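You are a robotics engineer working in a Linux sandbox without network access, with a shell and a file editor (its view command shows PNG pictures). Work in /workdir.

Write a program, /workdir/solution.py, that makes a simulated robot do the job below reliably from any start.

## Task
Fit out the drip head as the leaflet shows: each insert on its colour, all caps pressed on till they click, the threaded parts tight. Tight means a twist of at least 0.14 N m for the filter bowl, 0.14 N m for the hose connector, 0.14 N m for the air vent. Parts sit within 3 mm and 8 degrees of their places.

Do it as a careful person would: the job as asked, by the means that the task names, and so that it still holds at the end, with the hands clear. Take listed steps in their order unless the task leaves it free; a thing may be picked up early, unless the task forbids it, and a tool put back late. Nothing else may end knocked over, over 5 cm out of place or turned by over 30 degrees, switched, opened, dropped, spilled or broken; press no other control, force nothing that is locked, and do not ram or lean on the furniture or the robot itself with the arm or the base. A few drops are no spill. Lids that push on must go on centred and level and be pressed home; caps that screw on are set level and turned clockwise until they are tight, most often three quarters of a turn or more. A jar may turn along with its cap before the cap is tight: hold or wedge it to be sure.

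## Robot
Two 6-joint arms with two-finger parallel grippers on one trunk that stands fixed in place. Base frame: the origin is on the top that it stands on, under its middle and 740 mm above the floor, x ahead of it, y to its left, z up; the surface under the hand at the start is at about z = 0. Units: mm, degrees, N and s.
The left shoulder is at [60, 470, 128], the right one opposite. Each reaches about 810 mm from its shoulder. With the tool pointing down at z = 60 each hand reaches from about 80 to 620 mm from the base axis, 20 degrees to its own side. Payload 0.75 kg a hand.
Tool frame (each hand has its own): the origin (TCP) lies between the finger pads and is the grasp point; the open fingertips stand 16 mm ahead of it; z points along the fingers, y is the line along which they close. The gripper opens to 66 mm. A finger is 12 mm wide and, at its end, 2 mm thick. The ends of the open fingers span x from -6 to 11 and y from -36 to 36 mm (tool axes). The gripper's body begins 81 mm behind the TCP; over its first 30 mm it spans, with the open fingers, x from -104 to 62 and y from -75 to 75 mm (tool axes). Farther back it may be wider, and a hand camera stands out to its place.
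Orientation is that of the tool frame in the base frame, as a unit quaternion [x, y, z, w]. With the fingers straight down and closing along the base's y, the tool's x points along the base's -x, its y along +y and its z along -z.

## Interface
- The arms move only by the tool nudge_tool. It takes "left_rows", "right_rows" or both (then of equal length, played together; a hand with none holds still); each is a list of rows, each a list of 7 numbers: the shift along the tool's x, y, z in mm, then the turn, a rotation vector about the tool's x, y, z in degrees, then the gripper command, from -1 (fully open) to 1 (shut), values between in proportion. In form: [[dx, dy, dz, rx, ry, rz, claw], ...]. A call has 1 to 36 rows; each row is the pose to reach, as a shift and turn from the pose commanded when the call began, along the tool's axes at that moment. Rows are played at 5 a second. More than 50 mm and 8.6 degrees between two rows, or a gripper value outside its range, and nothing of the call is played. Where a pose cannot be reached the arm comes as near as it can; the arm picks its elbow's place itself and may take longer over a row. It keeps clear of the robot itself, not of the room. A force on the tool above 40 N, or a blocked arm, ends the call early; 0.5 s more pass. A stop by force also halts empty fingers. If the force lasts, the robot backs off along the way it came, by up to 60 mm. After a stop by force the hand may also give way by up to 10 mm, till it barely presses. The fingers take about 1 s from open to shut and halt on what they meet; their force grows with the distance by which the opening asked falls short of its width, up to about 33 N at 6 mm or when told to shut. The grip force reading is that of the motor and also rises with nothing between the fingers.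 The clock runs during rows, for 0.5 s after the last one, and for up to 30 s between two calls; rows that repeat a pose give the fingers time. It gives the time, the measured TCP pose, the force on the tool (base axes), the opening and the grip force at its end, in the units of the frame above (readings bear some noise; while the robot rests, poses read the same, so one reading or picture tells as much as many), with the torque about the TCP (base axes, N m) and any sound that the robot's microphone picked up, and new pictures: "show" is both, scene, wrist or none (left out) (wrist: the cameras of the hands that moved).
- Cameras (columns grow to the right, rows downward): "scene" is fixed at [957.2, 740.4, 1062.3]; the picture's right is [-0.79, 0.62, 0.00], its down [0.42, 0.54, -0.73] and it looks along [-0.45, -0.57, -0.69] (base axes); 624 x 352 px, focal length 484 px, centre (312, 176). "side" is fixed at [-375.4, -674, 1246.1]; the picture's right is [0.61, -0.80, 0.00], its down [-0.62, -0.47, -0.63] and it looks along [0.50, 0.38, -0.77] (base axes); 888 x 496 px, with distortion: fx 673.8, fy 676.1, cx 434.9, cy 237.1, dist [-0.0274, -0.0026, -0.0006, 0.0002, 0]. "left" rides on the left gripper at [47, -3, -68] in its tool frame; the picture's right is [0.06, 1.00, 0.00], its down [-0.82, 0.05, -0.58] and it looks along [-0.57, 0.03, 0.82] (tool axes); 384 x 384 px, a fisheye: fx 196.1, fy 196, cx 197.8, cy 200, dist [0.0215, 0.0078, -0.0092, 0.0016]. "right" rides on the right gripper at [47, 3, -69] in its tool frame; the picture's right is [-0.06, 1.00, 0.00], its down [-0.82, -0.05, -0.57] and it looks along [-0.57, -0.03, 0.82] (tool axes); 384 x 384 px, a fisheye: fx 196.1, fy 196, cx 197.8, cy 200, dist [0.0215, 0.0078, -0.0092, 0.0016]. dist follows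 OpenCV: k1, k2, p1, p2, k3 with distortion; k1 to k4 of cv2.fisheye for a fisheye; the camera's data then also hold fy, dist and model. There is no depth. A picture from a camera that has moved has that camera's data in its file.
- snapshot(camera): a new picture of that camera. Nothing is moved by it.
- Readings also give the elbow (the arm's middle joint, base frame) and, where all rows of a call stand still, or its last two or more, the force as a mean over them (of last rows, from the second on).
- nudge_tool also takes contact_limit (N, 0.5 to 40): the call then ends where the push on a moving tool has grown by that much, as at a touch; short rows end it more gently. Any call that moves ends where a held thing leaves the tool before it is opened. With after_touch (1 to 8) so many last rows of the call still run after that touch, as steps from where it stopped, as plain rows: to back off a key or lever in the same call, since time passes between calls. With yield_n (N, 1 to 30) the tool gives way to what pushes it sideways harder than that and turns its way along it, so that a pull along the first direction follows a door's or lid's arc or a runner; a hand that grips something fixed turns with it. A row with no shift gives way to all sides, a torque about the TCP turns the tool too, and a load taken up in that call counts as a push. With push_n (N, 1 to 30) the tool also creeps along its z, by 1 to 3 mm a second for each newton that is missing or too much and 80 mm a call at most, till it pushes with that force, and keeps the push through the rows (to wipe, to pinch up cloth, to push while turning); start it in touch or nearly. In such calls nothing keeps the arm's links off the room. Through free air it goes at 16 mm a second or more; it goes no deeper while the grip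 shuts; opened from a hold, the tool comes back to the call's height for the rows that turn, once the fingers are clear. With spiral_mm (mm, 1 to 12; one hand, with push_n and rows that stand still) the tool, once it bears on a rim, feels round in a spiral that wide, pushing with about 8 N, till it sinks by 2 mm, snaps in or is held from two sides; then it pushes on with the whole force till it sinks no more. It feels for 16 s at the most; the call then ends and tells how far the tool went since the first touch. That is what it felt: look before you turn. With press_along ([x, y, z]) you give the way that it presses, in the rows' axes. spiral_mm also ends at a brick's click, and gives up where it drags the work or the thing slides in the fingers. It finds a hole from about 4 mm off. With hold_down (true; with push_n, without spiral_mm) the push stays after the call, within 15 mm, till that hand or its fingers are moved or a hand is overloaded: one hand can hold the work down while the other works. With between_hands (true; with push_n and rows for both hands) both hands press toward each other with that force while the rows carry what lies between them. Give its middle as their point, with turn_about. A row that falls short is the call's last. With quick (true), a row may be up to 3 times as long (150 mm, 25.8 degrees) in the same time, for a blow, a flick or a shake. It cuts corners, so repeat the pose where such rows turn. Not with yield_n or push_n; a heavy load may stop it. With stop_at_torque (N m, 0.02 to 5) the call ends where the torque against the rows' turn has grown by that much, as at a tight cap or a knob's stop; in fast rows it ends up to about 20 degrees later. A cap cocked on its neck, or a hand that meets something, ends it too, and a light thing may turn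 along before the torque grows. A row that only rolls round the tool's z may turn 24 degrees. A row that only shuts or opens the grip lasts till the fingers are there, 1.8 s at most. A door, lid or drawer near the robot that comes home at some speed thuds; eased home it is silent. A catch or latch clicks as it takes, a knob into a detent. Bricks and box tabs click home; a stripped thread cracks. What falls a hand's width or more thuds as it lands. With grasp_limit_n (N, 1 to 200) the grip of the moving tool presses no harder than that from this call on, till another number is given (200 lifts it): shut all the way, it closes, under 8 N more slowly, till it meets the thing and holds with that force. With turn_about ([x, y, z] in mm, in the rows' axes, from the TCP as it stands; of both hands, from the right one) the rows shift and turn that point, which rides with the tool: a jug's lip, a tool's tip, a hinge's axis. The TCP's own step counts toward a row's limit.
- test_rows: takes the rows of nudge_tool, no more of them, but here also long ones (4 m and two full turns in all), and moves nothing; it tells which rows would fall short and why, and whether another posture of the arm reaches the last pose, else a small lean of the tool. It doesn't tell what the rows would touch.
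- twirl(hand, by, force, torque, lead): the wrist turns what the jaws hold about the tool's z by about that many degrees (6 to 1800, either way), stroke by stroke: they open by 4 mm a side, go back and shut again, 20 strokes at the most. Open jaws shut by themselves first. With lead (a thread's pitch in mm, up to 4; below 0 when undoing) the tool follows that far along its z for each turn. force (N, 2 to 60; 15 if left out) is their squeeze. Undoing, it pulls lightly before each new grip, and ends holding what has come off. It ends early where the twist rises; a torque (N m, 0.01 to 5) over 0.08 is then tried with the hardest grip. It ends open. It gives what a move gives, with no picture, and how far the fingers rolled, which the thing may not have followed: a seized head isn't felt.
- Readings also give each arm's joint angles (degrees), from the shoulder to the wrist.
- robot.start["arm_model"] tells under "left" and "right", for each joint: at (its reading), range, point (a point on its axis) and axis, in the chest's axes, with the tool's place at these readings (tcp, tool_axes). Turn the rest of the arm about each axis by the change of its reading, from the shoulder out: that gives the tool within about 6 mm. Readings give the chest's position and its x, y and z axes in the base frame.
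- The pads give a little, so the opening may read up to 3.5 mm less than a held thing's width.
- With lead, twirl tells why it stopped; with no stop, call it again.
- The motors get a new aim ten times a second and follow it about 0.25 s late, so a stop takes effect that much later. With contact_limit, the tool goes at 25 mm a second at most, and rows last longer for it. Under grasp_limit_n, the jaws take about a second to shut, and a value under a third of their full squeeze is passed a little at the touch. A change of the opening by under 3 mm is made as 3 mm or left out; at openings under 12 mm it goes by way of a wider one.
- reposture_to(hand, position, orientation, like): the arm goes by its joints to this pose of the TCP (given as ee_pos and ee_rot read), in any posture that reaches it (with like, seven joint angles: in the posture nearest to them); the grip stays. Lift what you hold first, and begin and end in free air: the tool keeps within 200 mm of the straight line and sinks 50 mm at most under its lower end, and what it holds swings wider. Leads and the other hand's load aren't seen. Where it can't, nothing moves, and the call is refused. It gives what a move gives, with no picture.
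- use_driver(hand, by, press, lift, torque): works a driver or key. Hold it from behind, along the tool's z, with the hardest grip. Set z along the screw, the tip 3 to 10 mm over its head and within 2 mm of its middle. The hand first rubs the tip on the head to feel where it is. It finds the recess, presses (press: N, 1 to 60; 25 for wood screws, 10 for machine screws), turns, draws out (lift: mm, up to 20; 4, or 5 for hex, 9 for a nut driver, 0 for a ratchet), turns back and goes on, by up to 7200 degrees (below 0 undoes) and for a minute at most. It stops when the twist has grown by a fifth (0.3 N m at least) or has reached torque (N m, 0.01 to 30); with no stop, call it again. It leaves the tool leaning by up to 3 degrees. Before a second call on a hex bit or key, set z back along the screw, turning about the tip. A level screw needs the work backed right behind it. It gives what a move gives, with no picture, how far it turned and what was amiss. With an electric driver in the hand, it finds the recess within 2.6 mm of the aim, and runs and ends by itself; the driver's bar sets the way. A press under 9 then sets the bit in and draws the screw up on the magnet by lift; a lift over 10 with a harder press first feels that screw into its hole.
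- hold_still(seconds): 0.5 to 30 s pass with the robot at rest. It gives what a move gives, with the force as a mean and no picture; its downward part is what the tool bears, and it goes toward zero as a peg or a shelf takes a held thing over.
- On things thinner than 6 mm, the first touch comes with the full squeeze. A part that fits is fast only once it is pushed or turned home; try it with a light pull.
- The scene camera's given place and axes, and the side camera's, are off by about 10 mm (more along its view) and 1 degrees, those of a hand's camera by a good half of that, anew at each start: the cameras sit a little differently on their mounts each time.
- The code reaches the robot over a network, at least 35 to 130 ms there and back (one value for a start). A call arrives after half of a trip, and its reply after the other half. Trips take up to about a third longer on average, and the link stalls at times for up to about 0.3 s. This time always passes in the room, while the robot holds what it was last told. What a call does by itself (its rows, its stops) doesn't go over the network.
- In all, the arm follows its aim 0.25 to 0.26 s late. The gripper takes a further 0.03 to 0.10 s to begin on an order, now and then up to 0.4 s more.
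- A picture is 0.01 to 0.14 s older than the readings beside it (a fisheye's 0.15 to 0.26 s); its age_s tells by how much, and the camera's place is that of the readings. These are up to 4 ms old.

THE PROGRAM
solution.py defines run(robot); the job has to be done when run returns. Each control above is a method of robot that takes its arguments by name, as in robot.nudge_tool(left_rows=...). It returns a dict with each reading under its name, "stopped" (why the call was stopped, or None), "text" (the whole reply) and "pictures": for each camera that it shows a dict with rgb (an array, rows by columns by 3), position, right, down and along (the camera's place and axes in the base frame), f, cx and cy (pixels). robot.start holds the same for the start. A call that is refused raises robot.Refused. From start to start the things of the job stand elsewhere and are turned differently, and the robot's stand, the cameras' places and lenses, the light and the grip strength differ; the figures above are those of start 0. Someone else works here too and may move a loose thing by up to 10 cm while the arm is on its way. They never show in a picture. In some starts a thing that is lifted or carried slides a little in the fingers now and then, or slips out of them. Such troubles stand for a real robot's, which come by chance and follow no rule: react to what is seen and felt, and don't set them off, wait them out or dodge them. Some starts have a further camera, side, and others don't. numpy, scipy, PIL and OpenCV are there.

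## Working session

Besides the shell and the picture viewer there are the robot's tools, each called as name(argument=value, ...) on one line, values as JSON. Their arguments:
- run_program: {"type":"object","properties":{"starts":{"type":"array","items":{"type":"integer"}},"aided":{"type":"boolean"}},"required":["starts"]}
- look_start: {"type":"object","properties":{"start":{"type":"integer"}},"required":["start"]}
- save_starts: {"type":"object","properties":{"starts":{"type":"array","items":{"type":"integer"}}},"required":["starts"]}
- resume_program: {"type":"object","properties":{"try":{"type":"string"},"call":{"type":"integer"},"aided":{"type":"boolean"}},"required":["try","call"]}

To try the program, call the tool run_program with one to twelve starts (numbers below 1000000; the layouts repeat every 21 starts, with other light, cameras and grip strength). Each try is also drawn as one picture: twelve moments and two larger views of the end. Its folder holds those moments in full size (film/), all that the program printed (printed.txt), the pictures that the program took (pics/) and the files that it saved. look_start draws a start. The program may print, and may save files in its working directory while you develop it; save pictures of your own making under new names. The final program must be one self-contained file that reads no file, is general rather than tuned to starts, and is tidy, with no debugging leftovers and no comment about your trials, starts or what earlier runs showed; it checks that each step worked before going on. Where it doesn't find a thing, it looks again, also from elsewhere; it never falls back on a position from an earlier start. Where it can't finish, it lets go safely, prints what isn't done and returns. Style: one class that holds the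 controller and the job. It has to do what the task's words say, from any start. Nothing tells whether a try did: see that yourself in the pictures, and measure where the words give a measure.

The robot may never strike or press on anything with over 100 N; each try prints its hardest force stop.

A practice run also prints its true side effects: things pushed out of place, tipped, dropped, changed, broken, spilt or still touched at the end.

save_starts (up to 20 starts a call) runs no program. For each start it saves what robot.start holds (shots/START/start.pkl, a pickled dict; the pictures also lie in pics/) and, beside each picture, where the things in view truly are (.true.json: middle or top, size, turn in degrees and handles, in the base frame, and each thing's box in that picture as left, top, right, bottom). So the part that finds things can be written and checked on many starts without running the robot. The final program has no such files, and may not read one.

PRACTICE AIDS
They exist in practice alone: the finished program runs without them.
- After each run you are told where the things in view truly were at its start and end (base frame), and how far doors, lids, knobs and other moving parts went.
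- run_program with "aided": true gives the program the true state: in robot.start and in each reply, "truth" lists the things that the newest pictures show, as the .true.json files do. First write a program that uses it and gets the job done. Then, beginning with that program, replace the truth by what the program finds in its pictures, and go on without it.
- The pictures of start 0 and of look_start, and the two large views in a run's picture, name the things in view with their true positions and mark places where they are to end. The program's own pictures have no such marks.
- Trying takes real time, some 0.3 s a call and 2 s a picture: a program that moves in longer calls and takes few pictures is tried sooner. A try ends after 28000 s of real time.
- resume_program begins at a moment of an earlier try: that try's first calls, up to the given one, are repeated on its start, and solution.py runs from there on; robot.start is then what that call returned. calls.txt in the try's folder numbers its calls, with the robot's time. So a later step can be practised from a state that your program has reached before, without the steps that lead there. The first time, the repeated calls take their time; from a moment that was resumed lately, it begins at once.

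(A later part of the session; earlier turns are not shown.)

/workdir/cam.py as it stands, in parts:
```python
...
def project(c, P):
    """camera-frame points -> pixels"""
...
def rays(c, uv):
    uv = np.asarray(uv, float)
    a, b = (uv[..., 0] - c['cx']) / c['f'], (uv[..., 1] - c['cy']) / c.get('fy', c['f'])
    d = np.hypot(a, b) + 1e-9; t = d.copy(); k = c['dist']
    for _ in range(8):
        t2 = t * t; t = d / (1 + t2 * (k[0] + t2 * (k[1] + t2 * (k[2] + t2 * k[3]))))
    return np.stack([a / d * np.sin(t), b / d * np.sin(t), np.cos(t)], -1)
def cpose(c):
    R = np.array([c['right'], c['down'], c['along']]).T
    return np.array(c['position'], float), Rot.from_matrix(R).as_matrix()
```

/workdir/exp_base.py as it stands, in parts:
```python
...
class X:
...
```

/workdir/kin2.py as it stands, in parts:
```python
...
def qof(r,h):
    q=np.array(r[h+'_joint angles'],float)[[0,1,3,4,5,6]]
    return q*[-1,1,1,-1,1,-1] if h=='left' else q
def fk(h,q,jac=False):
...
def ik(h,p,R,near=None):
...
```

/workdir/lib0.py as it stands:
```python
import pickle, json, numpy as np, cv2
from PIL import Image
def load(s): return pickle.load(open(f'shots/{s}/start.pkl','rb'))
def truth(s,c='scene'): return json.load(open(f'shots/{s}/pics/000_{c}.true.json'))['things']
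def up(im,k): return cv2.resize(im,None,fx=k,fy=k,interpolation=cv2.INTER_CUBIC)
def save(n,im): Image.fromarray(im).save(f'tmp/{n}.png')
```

View /workdir/tmp/a.png

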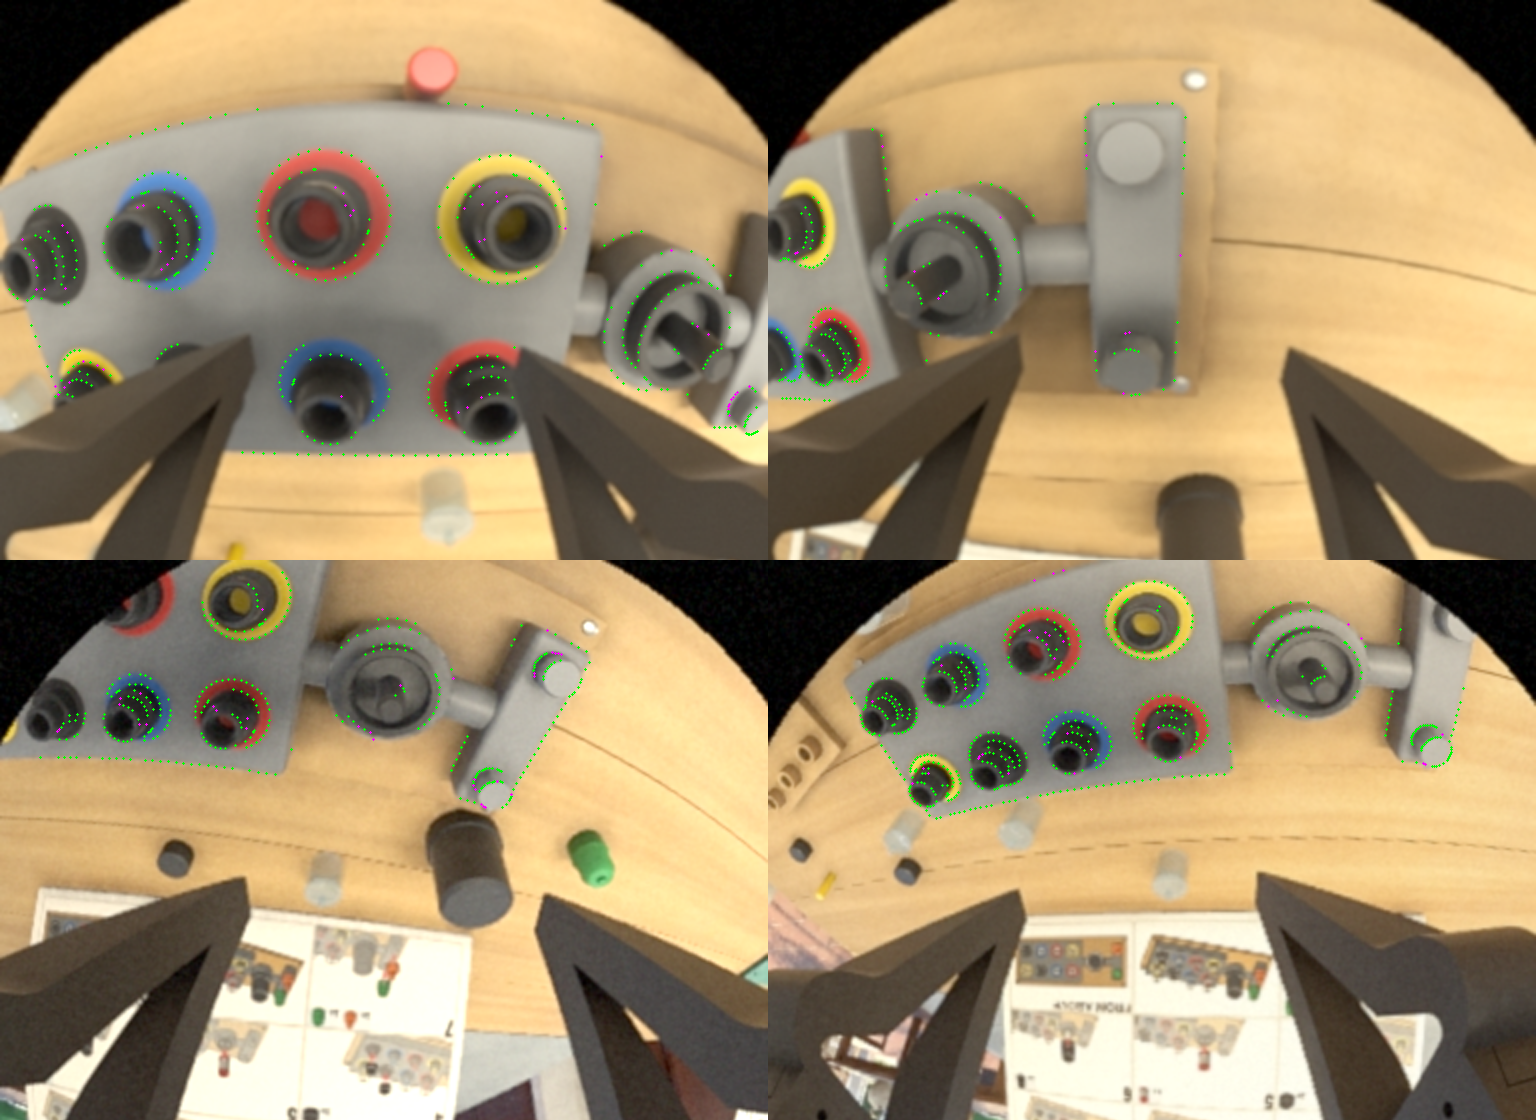

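```bash
cd /workdir
cat > t3.py <<'E'
import os; os.environ['OPENBLAS_NUM_THREADS']='1'
from fit0 import *
from kin2 import *
from scipy.optimize import least_squares
np.set_printoptions(precision=2,suppress=True,linewidth=200)
V,g=pickle.load(open('tmp/V2.pkl','rb'))
CAM={'left':(np.array([47,-3,-70.]),Rot.from_euler('ZYX',[86.55,0,-35.1],degrees=True).as_matrix()),'right':(np.array([47,3,-68.2]),Rot.from_euler('ZYX',[93.45,0,-35.1],degrees=True).as_matrix())}
D=[dict(run=v['run'],h=v['h'],q=qof(v['l'][2],v['h']),o=v['o'],R=v['R'],n=v['n'],i=v['i'],c=cpose(v['c']),r={k:x for k,x in v['l'][2].items() if k not in('pictures','truth')},cmd=v['l'][1].get('cmd')) for v in V if v['n']>220 and v['e']<.25]
pickle.dump(D,open('tmp/D.pkl','wb'))
for run in ('003_start0','004_start1','004_start8','004_start13'):
    W=[d for d in D if d['run']==run]
    def f(x):
        out=[]; Q=Rot.from_euler('z',x[3],degrees=True).as_matrix()
        for d in W:
            y=x[4:16] if d['h']=='left' else x[16:28]
            p,R=fk(d['h'],d['q']+y[:6]); cp,cR=CAM[d['h']]
            out.append(np.r_[Q@d['o']+x[:3]-p-R@(cp+y[6:9]),3*Rot.from_matrix(Q@d['R']@(R@Rot.from_rotvec(y[9:12],degrees=True).as_matrix()@cR).T).as_rotvec(degrees=True)])
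        pri=np.tile([.1]*6+[.1]*3+[1]*3,2)
        return np.r_[np.ravel(out),x[4:]*pri,x[2]*.2]
    r=least_squares(f,np.r_[325,-68,0,0,np.zeros(24)],loss='soft_l1')
    print(run,len(W),r.x[:4]); print(' L',r.x[4:16]); print(' R',r.x[16:])
    e=r.fun[:6*len(W)].reshape(-1,6)/[1,1,1,3,3,3]; print(' rms',e.std(0))
    if run.endswith('t8'):
        for d,ee in zip(W,e): print(d['h'][0],d['i'],d['q'].round(),ee)
E
time python3 t3.py
```

```text
003_start0 10 [328.58 -77.98  -1.    -1.  ]
 L [-0.84  0.59 -0.05 -0.48 -1.81  2.46  0.57  2.1  -2.45 -0.07 -0.51  0.01]
 R [-0.33 -1.15  0.75 -1.24  1.45  3.    8.38  2.69 -0.8   0.1  -0.66  0.01]
 rms [0.29 0.26 0.79 0.18 0.15 0.07]
004_start1 30 [330.63 -72.38   0.03  -0.65]
 L [-1.13  0.09  0.07  1.52 -2.13 -3.94 -5.87  1.6   7.69 -0.16  0.22 -0.05]
 R [-0.27  0.33 -0.64 -0.87  1.91 -2.61  0.15  0.62 -0.94 -0.6  -0.11 -0.03]
 rms [0.46 0.78 0.72 0.18 0.19 0.19]
004_start8 29 [326.8  -71.87   1.16  -0.04]
 L [  0.59  -0.14  -0.33  -1.77   1.45   1.82   1.93   3.68 -11.46  -0.21   0.12  -0.01]
 R [-0.01 -0.02 -0.34 -0.64  2.02 -1.71  3.41  0.31  5.78 -0.61 -0.06 -0.02]
 rms [0.65 0.7  0.36 0.1  0.19 0.14]
l 3 [-52.  15.  74.  -0.  90. -30.] [-0.77  2.62  0.22  0.04 -0.11 -0.  ]
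l 4 [-65.  20.  86.  16.  61. -71.] [ 0.75  0.26  1.01 -0.04  0.38 -0.08]
l 5 [-56.  30.  62.   5.  75. -34.] [-0.3  -0.03 -0.69  0.04 -0.06  0.07]
l 6 [-58.  42.  40.  -3. 102.  43.] [-0.3   0.01 -0.37 -0.07  0.04  0.17]
l 7 [-66.   4. 114.  23.  38. -48.] [ 0.54 -0.38  0.01 -0.1   0.25 -0.03]
l 8 [-49.   9. 100.   0.  61.  47.] [ 0.44  0.56 -0.19  0.04  0.24 -0.02]
l 9 [-64.  33.  67.  15.  60. -20.] [-0.87  0.38 -0.11 -0.08 -0.09 -0.19]
l 10 [-59.  13.  87.  -5.  64.  -0.] [ 0.37 -1.83 -0.13 -0.03 -0.55 -0.05]
l 11 [-62.  27.  72.   2.  58.   8.] [-1.77  0.88  0.35 -0.11 -0.1   0.07]
l 12 [-65.  30.  58.   3.  92.  34.] [ 0.42 -0.24  0.17 -0.    0.05  0.16]
l 13 [-54.  44.  43.  -1. 100. -48.] [ 0.43 -0.18 -0.27  0.01  0.22 -0.34]
l 14 [-46.  18.  91. -18.  65.  60.] [ 0.08 -0.09  0.12  0.1  -0.03 -0.02]
l 15 [-64.  32.  59.  19.  82. -73.] [-0.08 -0.02 -0.61  0.1  -0.11 -0.12]
l 16 [-47.  16.  86. -15.  65.  27.] [ 0.41 -0.71  0.67  0.16  0.05  0.13]
l 17 [-62.  19.  81.  -7.  58.  11.] [-0.27  0.29  0.11 -0.02  0.02  0.15]
r 26 [53. 16. 75.  0. 90. 30.] [-0.13 -0.51 -0.07  0.   -0.17 -0.18]
r 27 [58. 32. 67. -3. 84. 15.] [-0.79 -0.16  0.09 -0.26  0.09 -0.09]
r 28 [ 46.  14.  86.   2.  73. -35.] [ 0.65  0.02 -0.36  0.01  0.11 -0.15]
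r 29 [ 60.  37.  59. -13.  76.  44.] [-0.38 -0.17  0.01 -0.04 -0.33 -0.01]
r 30 [ 58.  33.  68. -13.  76.  48.] [ 0.49  0.03 -0.7  -0.16 -0.16  0.25]
r 31 [52. 27. 74. -8. 84. 81.] [1.86 0.11 0.21 0.24 0.4  0.09]
r 32 [ 62.  43.  45.  -6.  90. -32.] [ 0.21 -0.29  0.    0.13  0.13 -0.07]
r 33 [ 53.   6. 105.   7.  60.   4.] [ 0.09  0.19 -0.09  0.02 -0.02  0.25]
r 35 [64. 16. 84. -8. 54. 25.] [-0.67 -0.58  0.05  0.1   0.02  0.01]
r 36 [54. 25. 76. -5. 72. 12.] [-0.54  0.34 -0.11 -0.01 -0.07 -0.06]
r 37 [ 63.  40.  45. -13.  87.  80.] [-0.02 -0.37  0.09  0.14 -0.03  0.18]
r 38 [ 60.   2. 104.  -3.  58.  22.] [ 0.17  0.06  0.18 -0.07  0.12 -0.13]
r 39 [ 55.  36.  57.   9.  86. -47.] [-0.28 -0.05  0.01 -0.12  0.07  0.03]
r 40 [ 51.  14.  85.   5.  76. -49.] [ 0.1   0.8   0.41  0.09 -0.11 -0.01]
004_start13 18 [ 284.41 -173.97    2.59   -0.32]
 L [ 0.23  0.11 -0.82 -1.75 -1.25 -0.51 -2.84  3.36 -3.25 -0.17  0.08 -0.03]
 R [  0.26   0.07  -0.63  -2.02   0.42   1.64   2.53   5.96 -13.87  -0.3   -0.16  -0.02]
 rms [0.69 0.72 0.65 0.17 0.21 0.18]
real	0m7.844s
user	0m7.637s
sys	0m0.173s
```

```bash
cd /workdir
python3 -c "
from lib0 import *
L=pickle.load(open('runs/004_start8/log.pkl','rb'))
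F=[l for l in L if l[0].endswith('finger')]
print([(list(l[2]['pictures']),l[1].get('left_rows',l[1].get('right_rows'))[-1][-1],l[2]['left_gripper_width'],l[2]['right_gripper_width']) for l in F])
a=[up((255*(list(F[i][2]['pictures'].values())[0]['rgb'][130:]/255.)**.5).astype(np.uint8),2) for i in (0,2,4,5)]
save('a',np.vstack([np.hstack(a[:2]),np.hstack(a[2:])]))
g=lambda a:(255*(a/255.)**.55).astype(np.uint8)
b=[up(g(load(5)['pictures']['side']['rgb'][110:310,700:888]),3),up(g(load(15)['pictures']['side']['rgb'][110:310,460:648]),3),up(g(load(16)['pictures']['side']['rgb'][0:200,210:398]),3)]
save('b',np.hstack(b))
"
```

```text
[(['left'], -1.0, 66.0, 66.0), (['left'], -0.2, 40.1, 66.0), (['left'], 0.2, 25.8, 66.0), (['left'], 0.65, 11.9, 66.0), (['left'], 1, 0.0, 66.0), (['right'], -1.0, 65.6, 66.0), (['right'], -0.2, 65.6, 40.1), (['right'], 0.2, 65.6, 25.8), (['right'], 0.65, 65.6, 11.9), (['right'], 1, 65.6, 0.0)]
```

View /workdir/tmp/a.png

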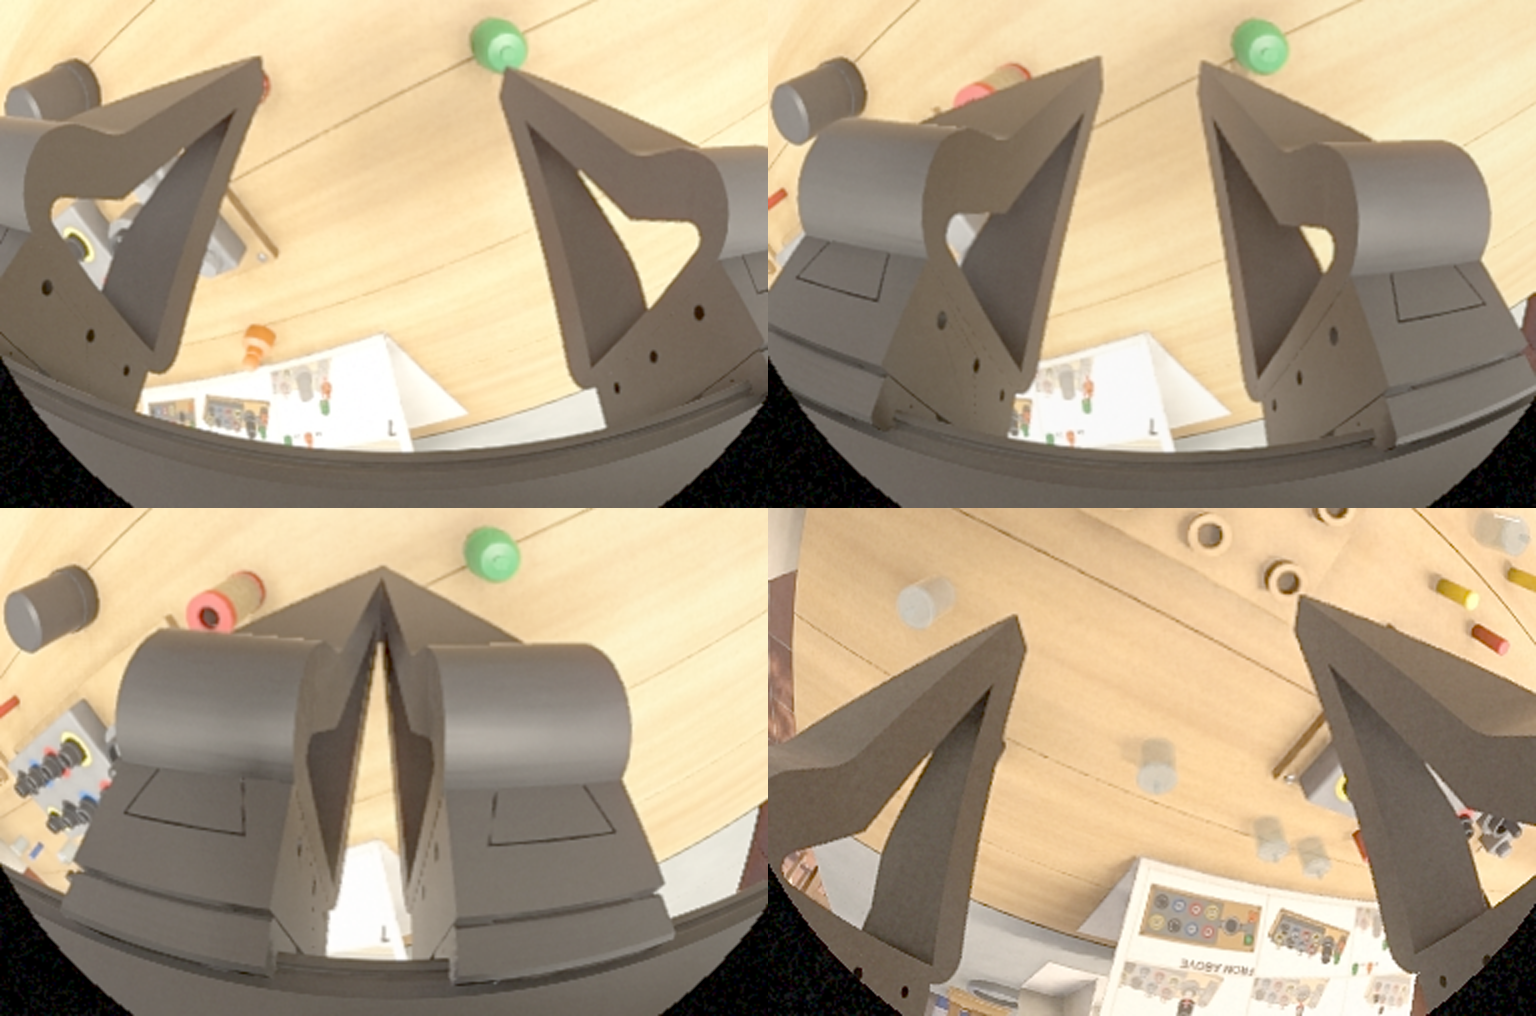

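View /workdir/tmp/b.png

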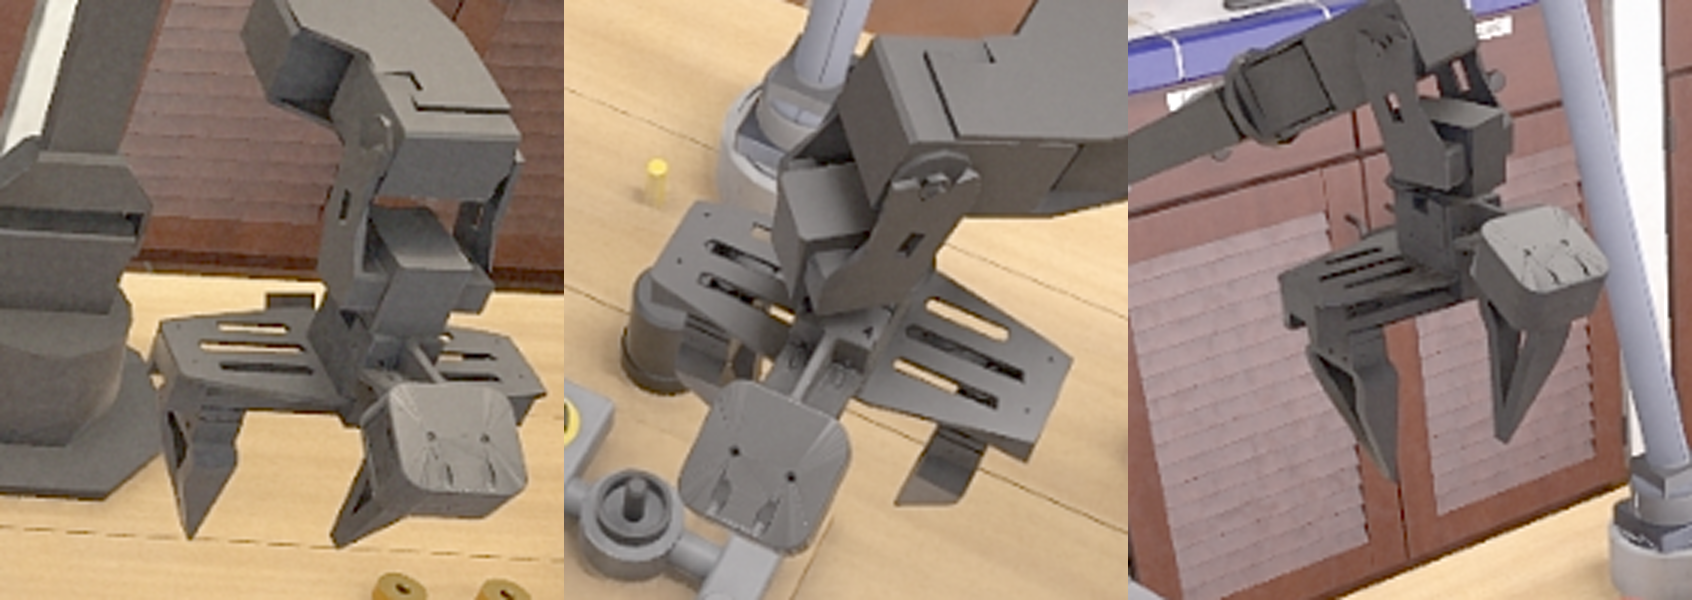

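```bash
cd /workdir; cat > t4.py <<'E'
import os; os.environ['OPENBLAS_NUM_THREADS']='1'
from fit0 import *
from lib0 import save,up
from scipy.optimize import least_squares
np.set_printoptions(precision=2,suppress=True,linewidth=200)
CAM={'left':(np.array([47,-3,-70.]),Rot.from_euler('ZYX',[86.55,0,-35.1],degrees=True).as_matrix()),'right':(np.array([47,3,-68.2]),Rot.from_euler('ZYX',[93.45,0,-35.1],degrees=True).as_matrix())}
HE={(1,'left'):[-5.87,1.6,7.69,-.16,.22,0],(1,'right'):[.15,.62,-.94,-.6,-.11,0],(8,'left'):[1.93,3.68,-11.46,-.21,.12,0],(8,'right'):[3.41,.31,5.78,-.61,-.06,0],(13,'left'):[-2.84,3.36,-3.25,-.17,.08,0],(13,'right'):[2.53,5.96,-13.87,-.3,-.16,0]}
keys=list(HE); X=np.array([HE[k] for k in keys]); X0=X.copy()
def mount(h,x): return CAM[h][0]+x[:3],Rot.from_rotvec(x[3:],degrees=True).as_matrix()@CAM[h][1]
F=[]
for s in (1,8,13):
    for l in pickle.load(open(f'runs/004_start{s}/log.pkl','rb')):
        if l[0].endswith('finger'):
            h=list(l[2]['pictures'])[0]; F.append((keys.index((s,h)),h,l[2]['pictures'][h],l[2][h+'_gripper_width']))
c=F[10][2]; o,R=mount('left',X[2])
def tri(obs):
    A=np.zeros((3,3));b=np.zeros(3)
    for (u,v),w,s in obs:
        d=R@rays(c,[u/2-.25,v/2+129.75])*[1,s,1]; p=o*[1,s,1]-[0,w/2,0]; M=np.eye(3)-np.outer(d,d);A+=M;b+=M@p
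    return np.linalg.solve(A,b)
A=tri([((260,57),66,-1),((504,67),66,1),((333,57),25.8,-1),((432,62),25.8,1)])
B=tri([((263,84),66,-1),((500,95),66,1),((335,88),25.8,-1),((430,92),25.8,1)])
C=tri([((178,355),66,-1),((566,360),66,1),((268,378),25.8,-1),((474,380),25.8,1)])
O=tri([((60,118),66,-1),((690,147),66,1),((170,114),25.8,-1),((590,136),25.8,1)])
print(A,B,C,O)
S=np.array([O,A+[0,.5,0],A,B,B,C])   # three segments
U=[np.linspace(.3,.95,20),np.linspace(.2,.8,6),np.linspace(.04,.85,30)]
def pts(S,w,s,du=0):
    return (np.vstack([S[2*i]+(u[:,None]+du)*(S[2*i+1]-S[2*i]) for i,u in enumerate(U)])+[0,w/2,0])*[1,s,1]
S0=S.copy()
for rng in (8,5,3,2,2):
    obs=[]
    for k,h,c,w in F:
        if w<8: continue
        o,R=mount(h,X[k]); g=np.log(c['rgb'].astype(np.float32).sum(2)+120)
        for s in (-1,1):
            uv=project(c,(pts(S,w,s)-o)@R); t=project(c,(pts(S,w,s,.01)-o)@R)-uv; n=np.c_[t[:,1],-t[:,0]]*-s; n/=np.linalg.norm(n,axis=1)[:,None]
            ss=np.arange(-rng-1,rng+1.01,.5); Y=(uv[:,None]+ss[None,:,None]*n[:,None]).astype(np.float32)
            pr=cv2.remap(c['rgb'].astype(np.float32).mean(2),Y[...,0],Y[...,1],cv2.INTER_CUBIC); gr=pr[:,4:]-pr[:,:-4]; ss=ss[2:-2]
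            j=gr[:,1:-1].argmax(1)+1;i=np.arange(len(j));a,b,e=gr[i,j-1],gr[i,j],gr[i,j+1]; good=(b>=a)&(b>=e)&(b>25)
            off=ss[j]+.25*(a-e)/np.minimum(a-2*b+e,-1e-6); obs.append((k,h,c,w,s,uv+off[:,None]*n,n,good))
    def f(x):
        S=x[:18].reshape(6,3);X=x[18:].reshape(6,6);out=[]
        for k,h,c,w,s,uv,n,good in obs:
            o,R=mount(h,X[k]); out.append(((project(c,(pts(S,w,s)-o)@R)-uv)*n).sum(1)[good])
        return np.r_[np.concatenate(out),(S-S0).ravel()*.05,((X-X0)*[1.5,1.5,.7,5,5,2]).ravel()]
    r=least_squares(f,np.r_[S.ravel(),X.ravel()],loss='soft_l1',f_scale=.3,max_nfev=15); S=r.x[:18].reshape(6,3);X=r.x[18:].reshape(6,6)
    print(rng,len(r.fun),np.median(abs(r.fun)))
print(S);print(X-X0)
pickle.dump((S,X),open('tmp/fing.pkl','wb'))
a=[]
for k,h,c,w in (F[0],F[7],F[15],F[28]):
    v=up((255*(c['rgb']/255.)**.6).astype(np.uint8),2); o,R=mount(h,X[k])
    for s in (-1,1):
        for p in project(c,(pts(S,w,s)-o)@R): cv2.circle(v,tuple((p*2+.5).round().astype(int)),1,(0,255,0),-1)
    a.append(v[260:700,130:660])
save('a',np.vstack([np.hstack(a[:2]),np.hstack(a[2:])]))
E
time python3 t4.py
```

```text
[ 7.85  0.22 14.4 ] [-0.21  0.02 12.93] [-25.35   6.65 -53.88] [ 23.26  14.74 -42.09]
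8 2659 0.12248589505100327
5 2461 0.13884170441219568
3 2380 0.123133063326887
2 2254 0.12630293894952838
2 2356 0.12084334216308701
[[ 17.77  22.07 -31.06]
 [  7.21  -0.91  20.71]
 [  8.8    0.25  14.35]
 [  1.31   0.24  13.38]
 [ -6.95   1.61  -2.39]
 [-33.36   9.14 -75.86]]
[[ 0.16 -0.85  0.64 -0.05  0.   -0.06]
 [ 0.24  0.24 -1.89  0.01  0.04 -0.26]
 [ 0.1  -0.01  0.52 -0.21  0.01  0.46]
 [-0.07  1.24 -0.38  0.16 -0.    0.71]
 [-0.81 -0.53  0.49 -0.26 -0.04 -0.36]
 [-0.09  1.13 -0.21 -0.   -0.01  0.23]]
real	0m10.584s
user	0m10.428s
sys	0m0.136s
```

View /workdir/tmp/a.png

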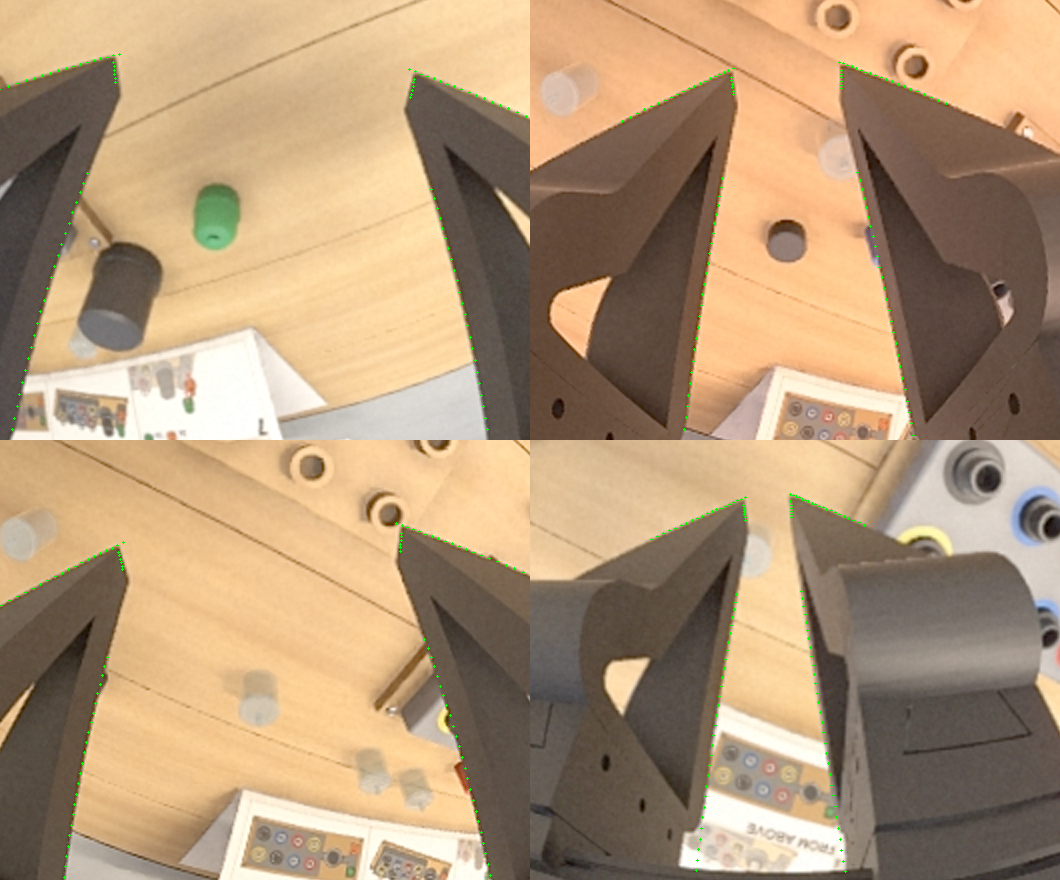

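```bash
cd /workdir
cat > t5.py <<'E'
import os; os.environ['OPENBLAS_NUM_THREADS']='1'
import pickle
from kin2 import *
from scipy.optimize import least_squares
np.set_printoptions(precision=2,suppress=True,linewidth=200)
DOWN=np.diag([-1.,1,-1])
def series(run,h):
    L=pickle.load(open(f'runs/{run}/log.pkl','rb')); out=[]
    for l in L:
        if h+'_rows' in l[1] and l[0].startswith('nudge'):
            if any('reach' in k for k in l[2]): break
            out.append((np.array(l[1][h+'_rows']),{k:v for k,v in l[2].items() if k.startswith(h)}))
    return L[0][2],out
def cmds(st,S,h,x):
    p=np.array(st[h+'_ee_pos'])+x[:3]; R=Rot.from_rotvec(x[3:6],degrees=True).as_matrix()@DOWN; Q=[];Qp=[]
    for rows,r in S:
        ps=[(p+R@w[:3],R@Rot.from_rotvec(w[3:6],degrees=True).as_matrix()) for w in rows[-3:]]
        Qp.append(ik(h,*(ps[0] if len(rows)>2 else (p,R)))); p,R=ps[-1]; Q.append(ik(h,p,R))
    return np.array(Q),np.array(Qp)
for run,h in [('003_start0','right'),('004_start1','left'),('004_start1','right'),('004_start8','left'),('004_start8','right'),('004_start13','left'),('004_start13','right')]:
    st,S=series(run,h); q=np.array([qof(r,h) for _,r in S]); tau=[];gr=[]
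    for qq,(_,r) in zip(q,S):
        p,R,J,P=fk(h,qq,True); tau.append(J.T@np.r_[np.array(r[h+'_force'])/1000,r[h+'_moment']])
    tau=np.array(tau)
    def f(x,full=False):
        Q,Qp=cmds(st,S,h,x); e=Q-q; o=[];K=[]
        for j in range(6):
            A=np.c_[-tau[:,j]]; k=np.linalg.lstsq(A,e[:,j],rcond=None)[0]; o.append(e[:,j]-A@k);K.append(k)
        return (np.array(K),np.array(o),e,Q-Qp) if full else np.ravel(o)
    r=least_squares(f,np.zeros(6)); K,o,e,d=f(r.x,True)
    print(run,h,len(S),'start off',r.x,'kp',57.3/K[:,0],'res',o.std(1))
    print('   lag when moving +',np.array([np.median(e[d[:,j]>1,j]) for j in range(6)]),' -',np.array([np.median(e[d[:,j]<-1,j]) for j in range(6)]),'sd',np.array([np.std(e[d[:,j]>1,j]) for j in range(6)]))
    if run=='003_start0':
        for i in list(range(10,24))+list(range(66,74)): print(e[i],tau[i],q[i]-q[i-1])
E
time python3 t5.py 2>&1 | grep -v Warn
```

```text
  return _methods._mean(a, axis=axis, dtype=dtype,
  ret = ret.dtype.type(ret / rcount)
  ret = _var(a, axis=axis, dtype=dtype, out=out, ddof=ddof,
  arrmean = um.true_divide(arrmean, div, out=arrmean,
  ret = ret.dtype.type(ret / rcount)
003_start0 right 82 start off [ 0.7   1.41 -2.33 -1.1   0.66 -0.05] kp [  262.05  -674.06   836.83 -1220.95 -1520.02    19.8 ] res [0.12 0.63 0.23 0.19 0.14 0.14]
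   lag when moving + [nan nan nan nan nan nan]  - [nan nan nan nan nan nan] sd [nan nan nan nan nan nan]
[ 0.04  1.03 -0.56  0.05  0.21 -0.23] [-0.62  3.26  7.27 -0.18  4.64  0.05] [ 0.1  0.1 -0.3  0.   0.1  0. ]
[-0.06  1.07 -0.49  0.05  0.1  -0.22] [0.02 2.66 6.78 0.07 4.53 0.01] [ 0.   0.1 -0.3  0.   0.2 -0.1]
[-0.15  1.21 -0.63  0.05  0.2  -0.31] [-0.43  2.59  6.49 -0.14  4.32  0.02] [ 0.   0.  -0.1  0.   0.   0. ]
[-0.14  1.25 -0.77  0.05  0.2  -0.31] [0.03 2.49 6.67 0.03 4.56 0.05] [-0.1  0.1 -0.1  0.   0.1 -0.1]
[-0.24  0.99 -0.51  0.05  0.2  -0.2 ] [-0.21  2.71  6.95 -0.03  4.7   0.05] [ 0.   0.4 -0.5  0.   0.1 -0.2]
[-0.13  1.03 -0.65  0.05  0.19 -0.19] [0.25 3.13 7.16 0.11 4.73 0.03] [-0.2  0.1 -0.1  0.   0.1 -0.1]
[-0.12  1.08 -0.6   0.05  0.19 -0.19] [0.18 3.41 7.3  0.12 4.68 0.05] [-0.1  0.1 -0.3  0.   0.1 -0.1]
[-0.11  0.82 -0.04  0.05 -0.   -0.18] [-0.23  3.    7.11 -0.03  4.78  0.04] [-0.1  0.4 -0.8  0.   0.3 -0.1]
[-0.02  0.58  0.3   0.05 -0.21 -0.09] [0.09 0.69 3.29 0.08 2.71 0.06] [ 0.   0.1 -0.1  0.   0.1  0. ]
[ 0.07  0.43  0.55  0.05 -0.31  0.01] [-0.25 -1.   -0.84 -0.09 -0.06 -0.02] [0. 0. 0. 0. 0. 0.]
[ 0.16  0.29  0.79  0.05 -0.4   0.1 ] [-0.48 -2.59 -3.3  -0.21 -1.49 -0.03] [0. 0. 0. 0. 0. 0.]
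[ 0.26  0.15  0.43  0.05 -0.1   0.19] [-0.02 -2.42 -4.52 -0.04 -2.66  0.01] [ 0.   0.   0.6  0.  -0.4  0. ]
[ 0.15  0.01  0.27  0.05 -0.1   0.19] [-0.31 -2.25 -4.63 -0.16 -2.82 -0.  ] [ 0.2  0.   0.4  0.  -0.1  0.1]
[ 0.24 -0.13  0.41  0.05 -0.2   0.28] [-0.7  -1.88 -4.36 -0.29 -2.79 -0.02] [0.  0.  0.1 0.  0.  0. ]
[ 0.04 -0.32 -0.25  0.06  0.04  0.07] [ 0.31  0.77 -0.26  0.11 -0.66  0.01] [0. 0. 0. 0. 0. 0.]
[ 0.04 -0.32 -0.05  0.06 -0.15  0.07] [-0.28 -0.29 -2.16 -0.1  -1.63  0.02] [0. 0. 0. 0. 0. 0.]
[ 0.04 -0.22  0.14  0.06 -0.04  0.07] [ 0.14 -2.17 -5.44  0.02 -3.62 -0.  ] [ 0.  -0.1  0.   0.  -0.3  0. ]
[ 0.04 -0.22  0.23  0.06 -0.23  0.07] [-0.22 -2.15 -5.11 -0.09 -3.35  0.01] [0.  0.  0.1 0.  0.  0. ]
[ 0.03 -0.22  0.32  0.06 -0.12  0.07] [ 0.04 -2.54 -5.59 -0.   -3.57 -0.  ] [ 0.   0.   0.1  0.  -0.3  0. ]
[ 0.03 -0.21  0.4   0.06 -0.21  0.07] [ 0.24 -2.8  -5.53  0.04 -3.36 -0.03] [ 0.   0.   0.1  0.  -0.1  0. ]
[ 0.03 -0.21  0.19  0.06 -0.1   0.07] [-0.31 -2.46 -5.24 -0.14 -3.27 -0.02] [ 0.   0.   0.4  0.  -0.3  0. ]
[ 0.03 -0.21  0.37  0.06 -0.19  0.07] [-0.21 -0.45 -1.8  -0.13 -1.32 -0.05] [ 0.   0.   0.   0.  -0.1  0. ]
004_start1 left 24 start off [ 0.38  0.41 -0.44  0.33  0.39 -0.06] kp [ 5540.61  -320.18   619.55   156.42 -2802.14    13.95] res [0.17 0.89 0.39 0.35 0.27 0.27]
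   lag when moving + [ 0.01  0.99  0.16 -0.27 -0.04  0.4 ]  - [-0.12 -0.46 -0.65 -0.34 -0.47 -0.08] sd [0.2  0.28 0.33 0.17 0.16 0.14]
004_start1 right 28 start off [ 0.79  1.44 -2.39 -0.88  0.73  0.12] kp [ 388.8  -349.69  540.1  -127.19 -635.74   12.76] res [0.29 0.74 0.44 0.43 0.32 0.35]
   lag when moving + [0.13 0.91 0.52 0.34 0.02 0.13]  - [-0.11 -0.68 -0.68  0.35 -0.53 -0.21] sd [0.29 0.35 0.26 0.41 0.33 0.37]
004_start8 left 24 start off [-0.03  0.21  2.32  0.16  0.32 -0.03] kp [-972.81 -600.55  878.19 -235.87 5511.08  -32.41] res [0.21 0.71 0.45 0.3  0.36 0.38]
   lag when moving + [ 0.24  0.62  0.18 -0.18  0.02  0.23]  - [-0.1  -0.82 -0.43 -0.42 -0.55 -0.39] sd [0.28 0.31 0.49 0.18 0.34 0.26]
004_start8 right 29 start off [ 0.45  1.03 -0.73 -0.36  0.3   0.05] kp [ 3199.85  -207.21   588.48    97.98 -2614.2     16.26] res [0.31 0.94 0.5  0.32 0.38 0.45]
   lag when moving + [-0.13  0.4   0.24  0.09  0.29  0.22]  - [-0.04 -1.11 -0.69 -0.07 -0.49 -0.22] sd [0.19 0.39 0.29 0.51 0.39 0.33]
004_start13 left 23 start off [ 2.36 -2.78 -1.59  0.88  0.75  0.  ] kp [  415.37  -164.53   738.45  -299.41 -9134.61     9.64] res [0.34 0.42 0.34 0.39 0.37 0.42]
   lag when moving + [ 0.28  0.84  0.36 -0.05  0.15  0.23]  - [-0.07 -0.69 -0.64 -0.24 -0.59 -0.38] sd [0.32 0.29 0.22 0.2  0.23 0.31]
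004_start13 right 25 start off [ 0.49  0.53  0.68 -0.36  0.14 -0.01] kp [1229.63 -459.85  556.26   64.04 6622.62   87.08] res [0.19 0.76 0.36 0.33 0.32 0.42]
   lag when moving + [0.19 0.43 0.35 0.2  0.22 0.2 ]  - [-0.06 -1.19 -0.8  -0.2  -0.59 -0.05] sd [0.19 0.25 0.36 0.57 0.23 0.46]
real	0m1.890s
user	0m1.724s
sys	0m0.153s
```

```bash
cd /workdir; cat > t6.py <<'E'
import os; os.environ['OPENBLAS_NUM_THREADS']='1'
import pickle
from kin2 import *
from scipy.optimize import least_squares
np.set_printoptions(precision=2,suppress=True,linewidth=200)
DOWN=np.diag([-1.,1,-1])
def series(run,h):
    L=pickle.load(open(f'runs/{run}/log.pkl','rb')); out=[]
    for l in L:
        if h+'_rows' in l[1] and l[0].startswith('nudge'):
            if any('reach' in k for k in l[2]): break
            out.append((np.array(l[1][h+'_rows']),{k:v for k,v in l[2].items() if k.startswith(h)}))
    return L[0][2],out
def sim(st,S,h,x,hyp):
    p=np.array(st[h+'_ee_pos'])+x[:3]; R=Rot.from_rotvec(x[3:6],degrees=True).as_matrix()@DOWN; prev=st; out=[]
    for rows,r in S:
        Rm=Rot.from_quat(prev[h+'_ee_rot']).as_matrix(); A=Rm if hyp&1 else R; B=Rm if hyp&2 else R
        ps=[(p+A@w[:3],Rot.from_rotvec(B@w[3:6],degrees=True).as_matrix()@R) for w in rows[-5:]]
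        q=qof(prev,h)
        for pp in ps:
            qc=ik(h,*pp)
            q=np.clip(q,qc-x[6:12],qc+x[6:12])
        p,R=ps[-1]; prev=r; out.append(qof(r,h)-q)
    return np.array(out)
for run,h in [('004_start1','left'),('004_start1','right'),('004_start8','left'),('004_start8','right')]:
    st,S=series(run,h)
    for hyp in (0,1,3):
        r=least_squares(lambda x:np.r_[(sim(st,S,h,x,hyp)-x[12:]).ravel(),x[12:]*.3,x[3:6]*1],np.r_[np.zeros(6),.1,.7,.4,.1,.25,.2,np.zeros(6)],max_nfev=12)
        print(run,h,hyp,'off',r.x[:6],'db',r.x[6:12],'sag',r.x[12:],'res',r.fun[:-9].reshape(-1,6).std(0))
E
time python3 t6.py 2>&1 | grep -v Warn
```

```text
004_start1 left 0 off [ 0.05  0.19  2.8   0.07 -0.2  -0.02] db [0.09 0.97 0.52 0.13 0.21 0.19] sag [ 0.1   0.17  0.26 -0.24  0.41  0.14] res [0.15 0.32 0.33 0.2  0.24 0.21]
004_start1 left 1 off [-2.31 -0.05  1.4  -0.13 -0.18 -0.06] db [0.18 0.92 0.57 0.13 0.27 0.16] sag [ 0.1   0.15  0.3  -0.1   0.63  0.08] res [0.22 0.45 0.42 0.22 0.54 0.28]
004_start1 left 3 off [-8.42  0.55  3.65 -2.91  1.36  0.13] db [0.18 0.81 0.43 1.74 0.2  0.54] sag [ 0.67  1.   -0.61  0.33  0.56 -0.14] res [0.91 0.57 1.19 1.41 1.57 0.73]
004_start1 right 0 off [-1.83 -0.56  2.88 -0.44 -0.06 -0.01] db [0.23 0.76 0.49 0.11 0.31 0.24] sag [-0.07  0.81  0.04  0.22  0.06 -0.18] res [0.25 0.38 0.46 0.17 0.28 0.28]
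004_start1 right 1 off [ 4.64  3.23 -3.78 -0.41 -0.19  0.11] db [0.18 0.76 0.67 0.11 0.48 0.27] sag [-0.05 -0.12  0.75  0.27  0.41 -0.09] res [0.26 0.41 0.62 0.16 0.61 0.28]
004_start1 right 3 off [ 1.21  0.14 -5.82 -0.94  0.43 -0.  ] db [0.2  0.72 0.51 0.29 0.39 0.35] sag [-0.09  0.36 -0.13  0.3   0.36  0.02] res [0.32 0.46 0.64 0.79 0.56 0.32]
004_start8 left 0 off [-0.25 -0.3   6.33 -0.11 -0.01 -0.01] db [0.07 0.74 0.41 0.22 0.28 0.28] sag [0.07 0.3  0.46 0.09 0.11 0.19] res [0.19 0.4  0.36 0.13 0.26 0.25]
004_start8 left 1 off [ 0.13 -1.07  0.53  0.13 -0.03 -0.31] db [0.06 0.76 0.38 0.22 0.3  0.29] sag [ 0.32  0.18  0.29 -0.06  0.21  0.17] res [0.2  0.36 0.37 0.16 0.28 0.26]
004_start8 left 3 off [6.05 1.92 1.13 1.12 0.4  0.03] db [ 0.02  0.59  0.24  0.27 -0.87  0.23] sag [-0.41 -0.38  1.4  -0.19  0.   -0.38] res [0.33 0.6  0.72 0.72 0.7  0.48]
004_start8 right 0 off [-0.74  0.48  4.2   0.25 -0.1  -0.  ] db [0.12 0.85 0.57 0.13 0.26 0.17] sag [-0.04  0.65  0.68 -0.09 -0.05 -0.18] res [0.28 0.49 0.35 0.15 0.29 0.34]
004_start8 right 1 off [ 7.64  6.27 -1.54 -0.47 -0.6   0.51] db [0.01 0.92 0.76 0.11 0.93 0.2 ] sag [-0.28 -0.55  0.98  0.69  0.73 -0.11] res [0.41 0.47 0.63 0.24 0.85 0.55]
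004_start8 right 3 off [-1.55  3.37  1.32 -0.76  0.78  0.39] db [0.05 1.03 0.38 0.2  0.43 0.2 ] sag [-0.44  0.32  0.41 -0.2  -0.68  0.01] res [0.24 0.63 0.57 0.63 0.64 0.43]
real	0m13.407s
user	0m13.243s
sys	0m0.160s
```

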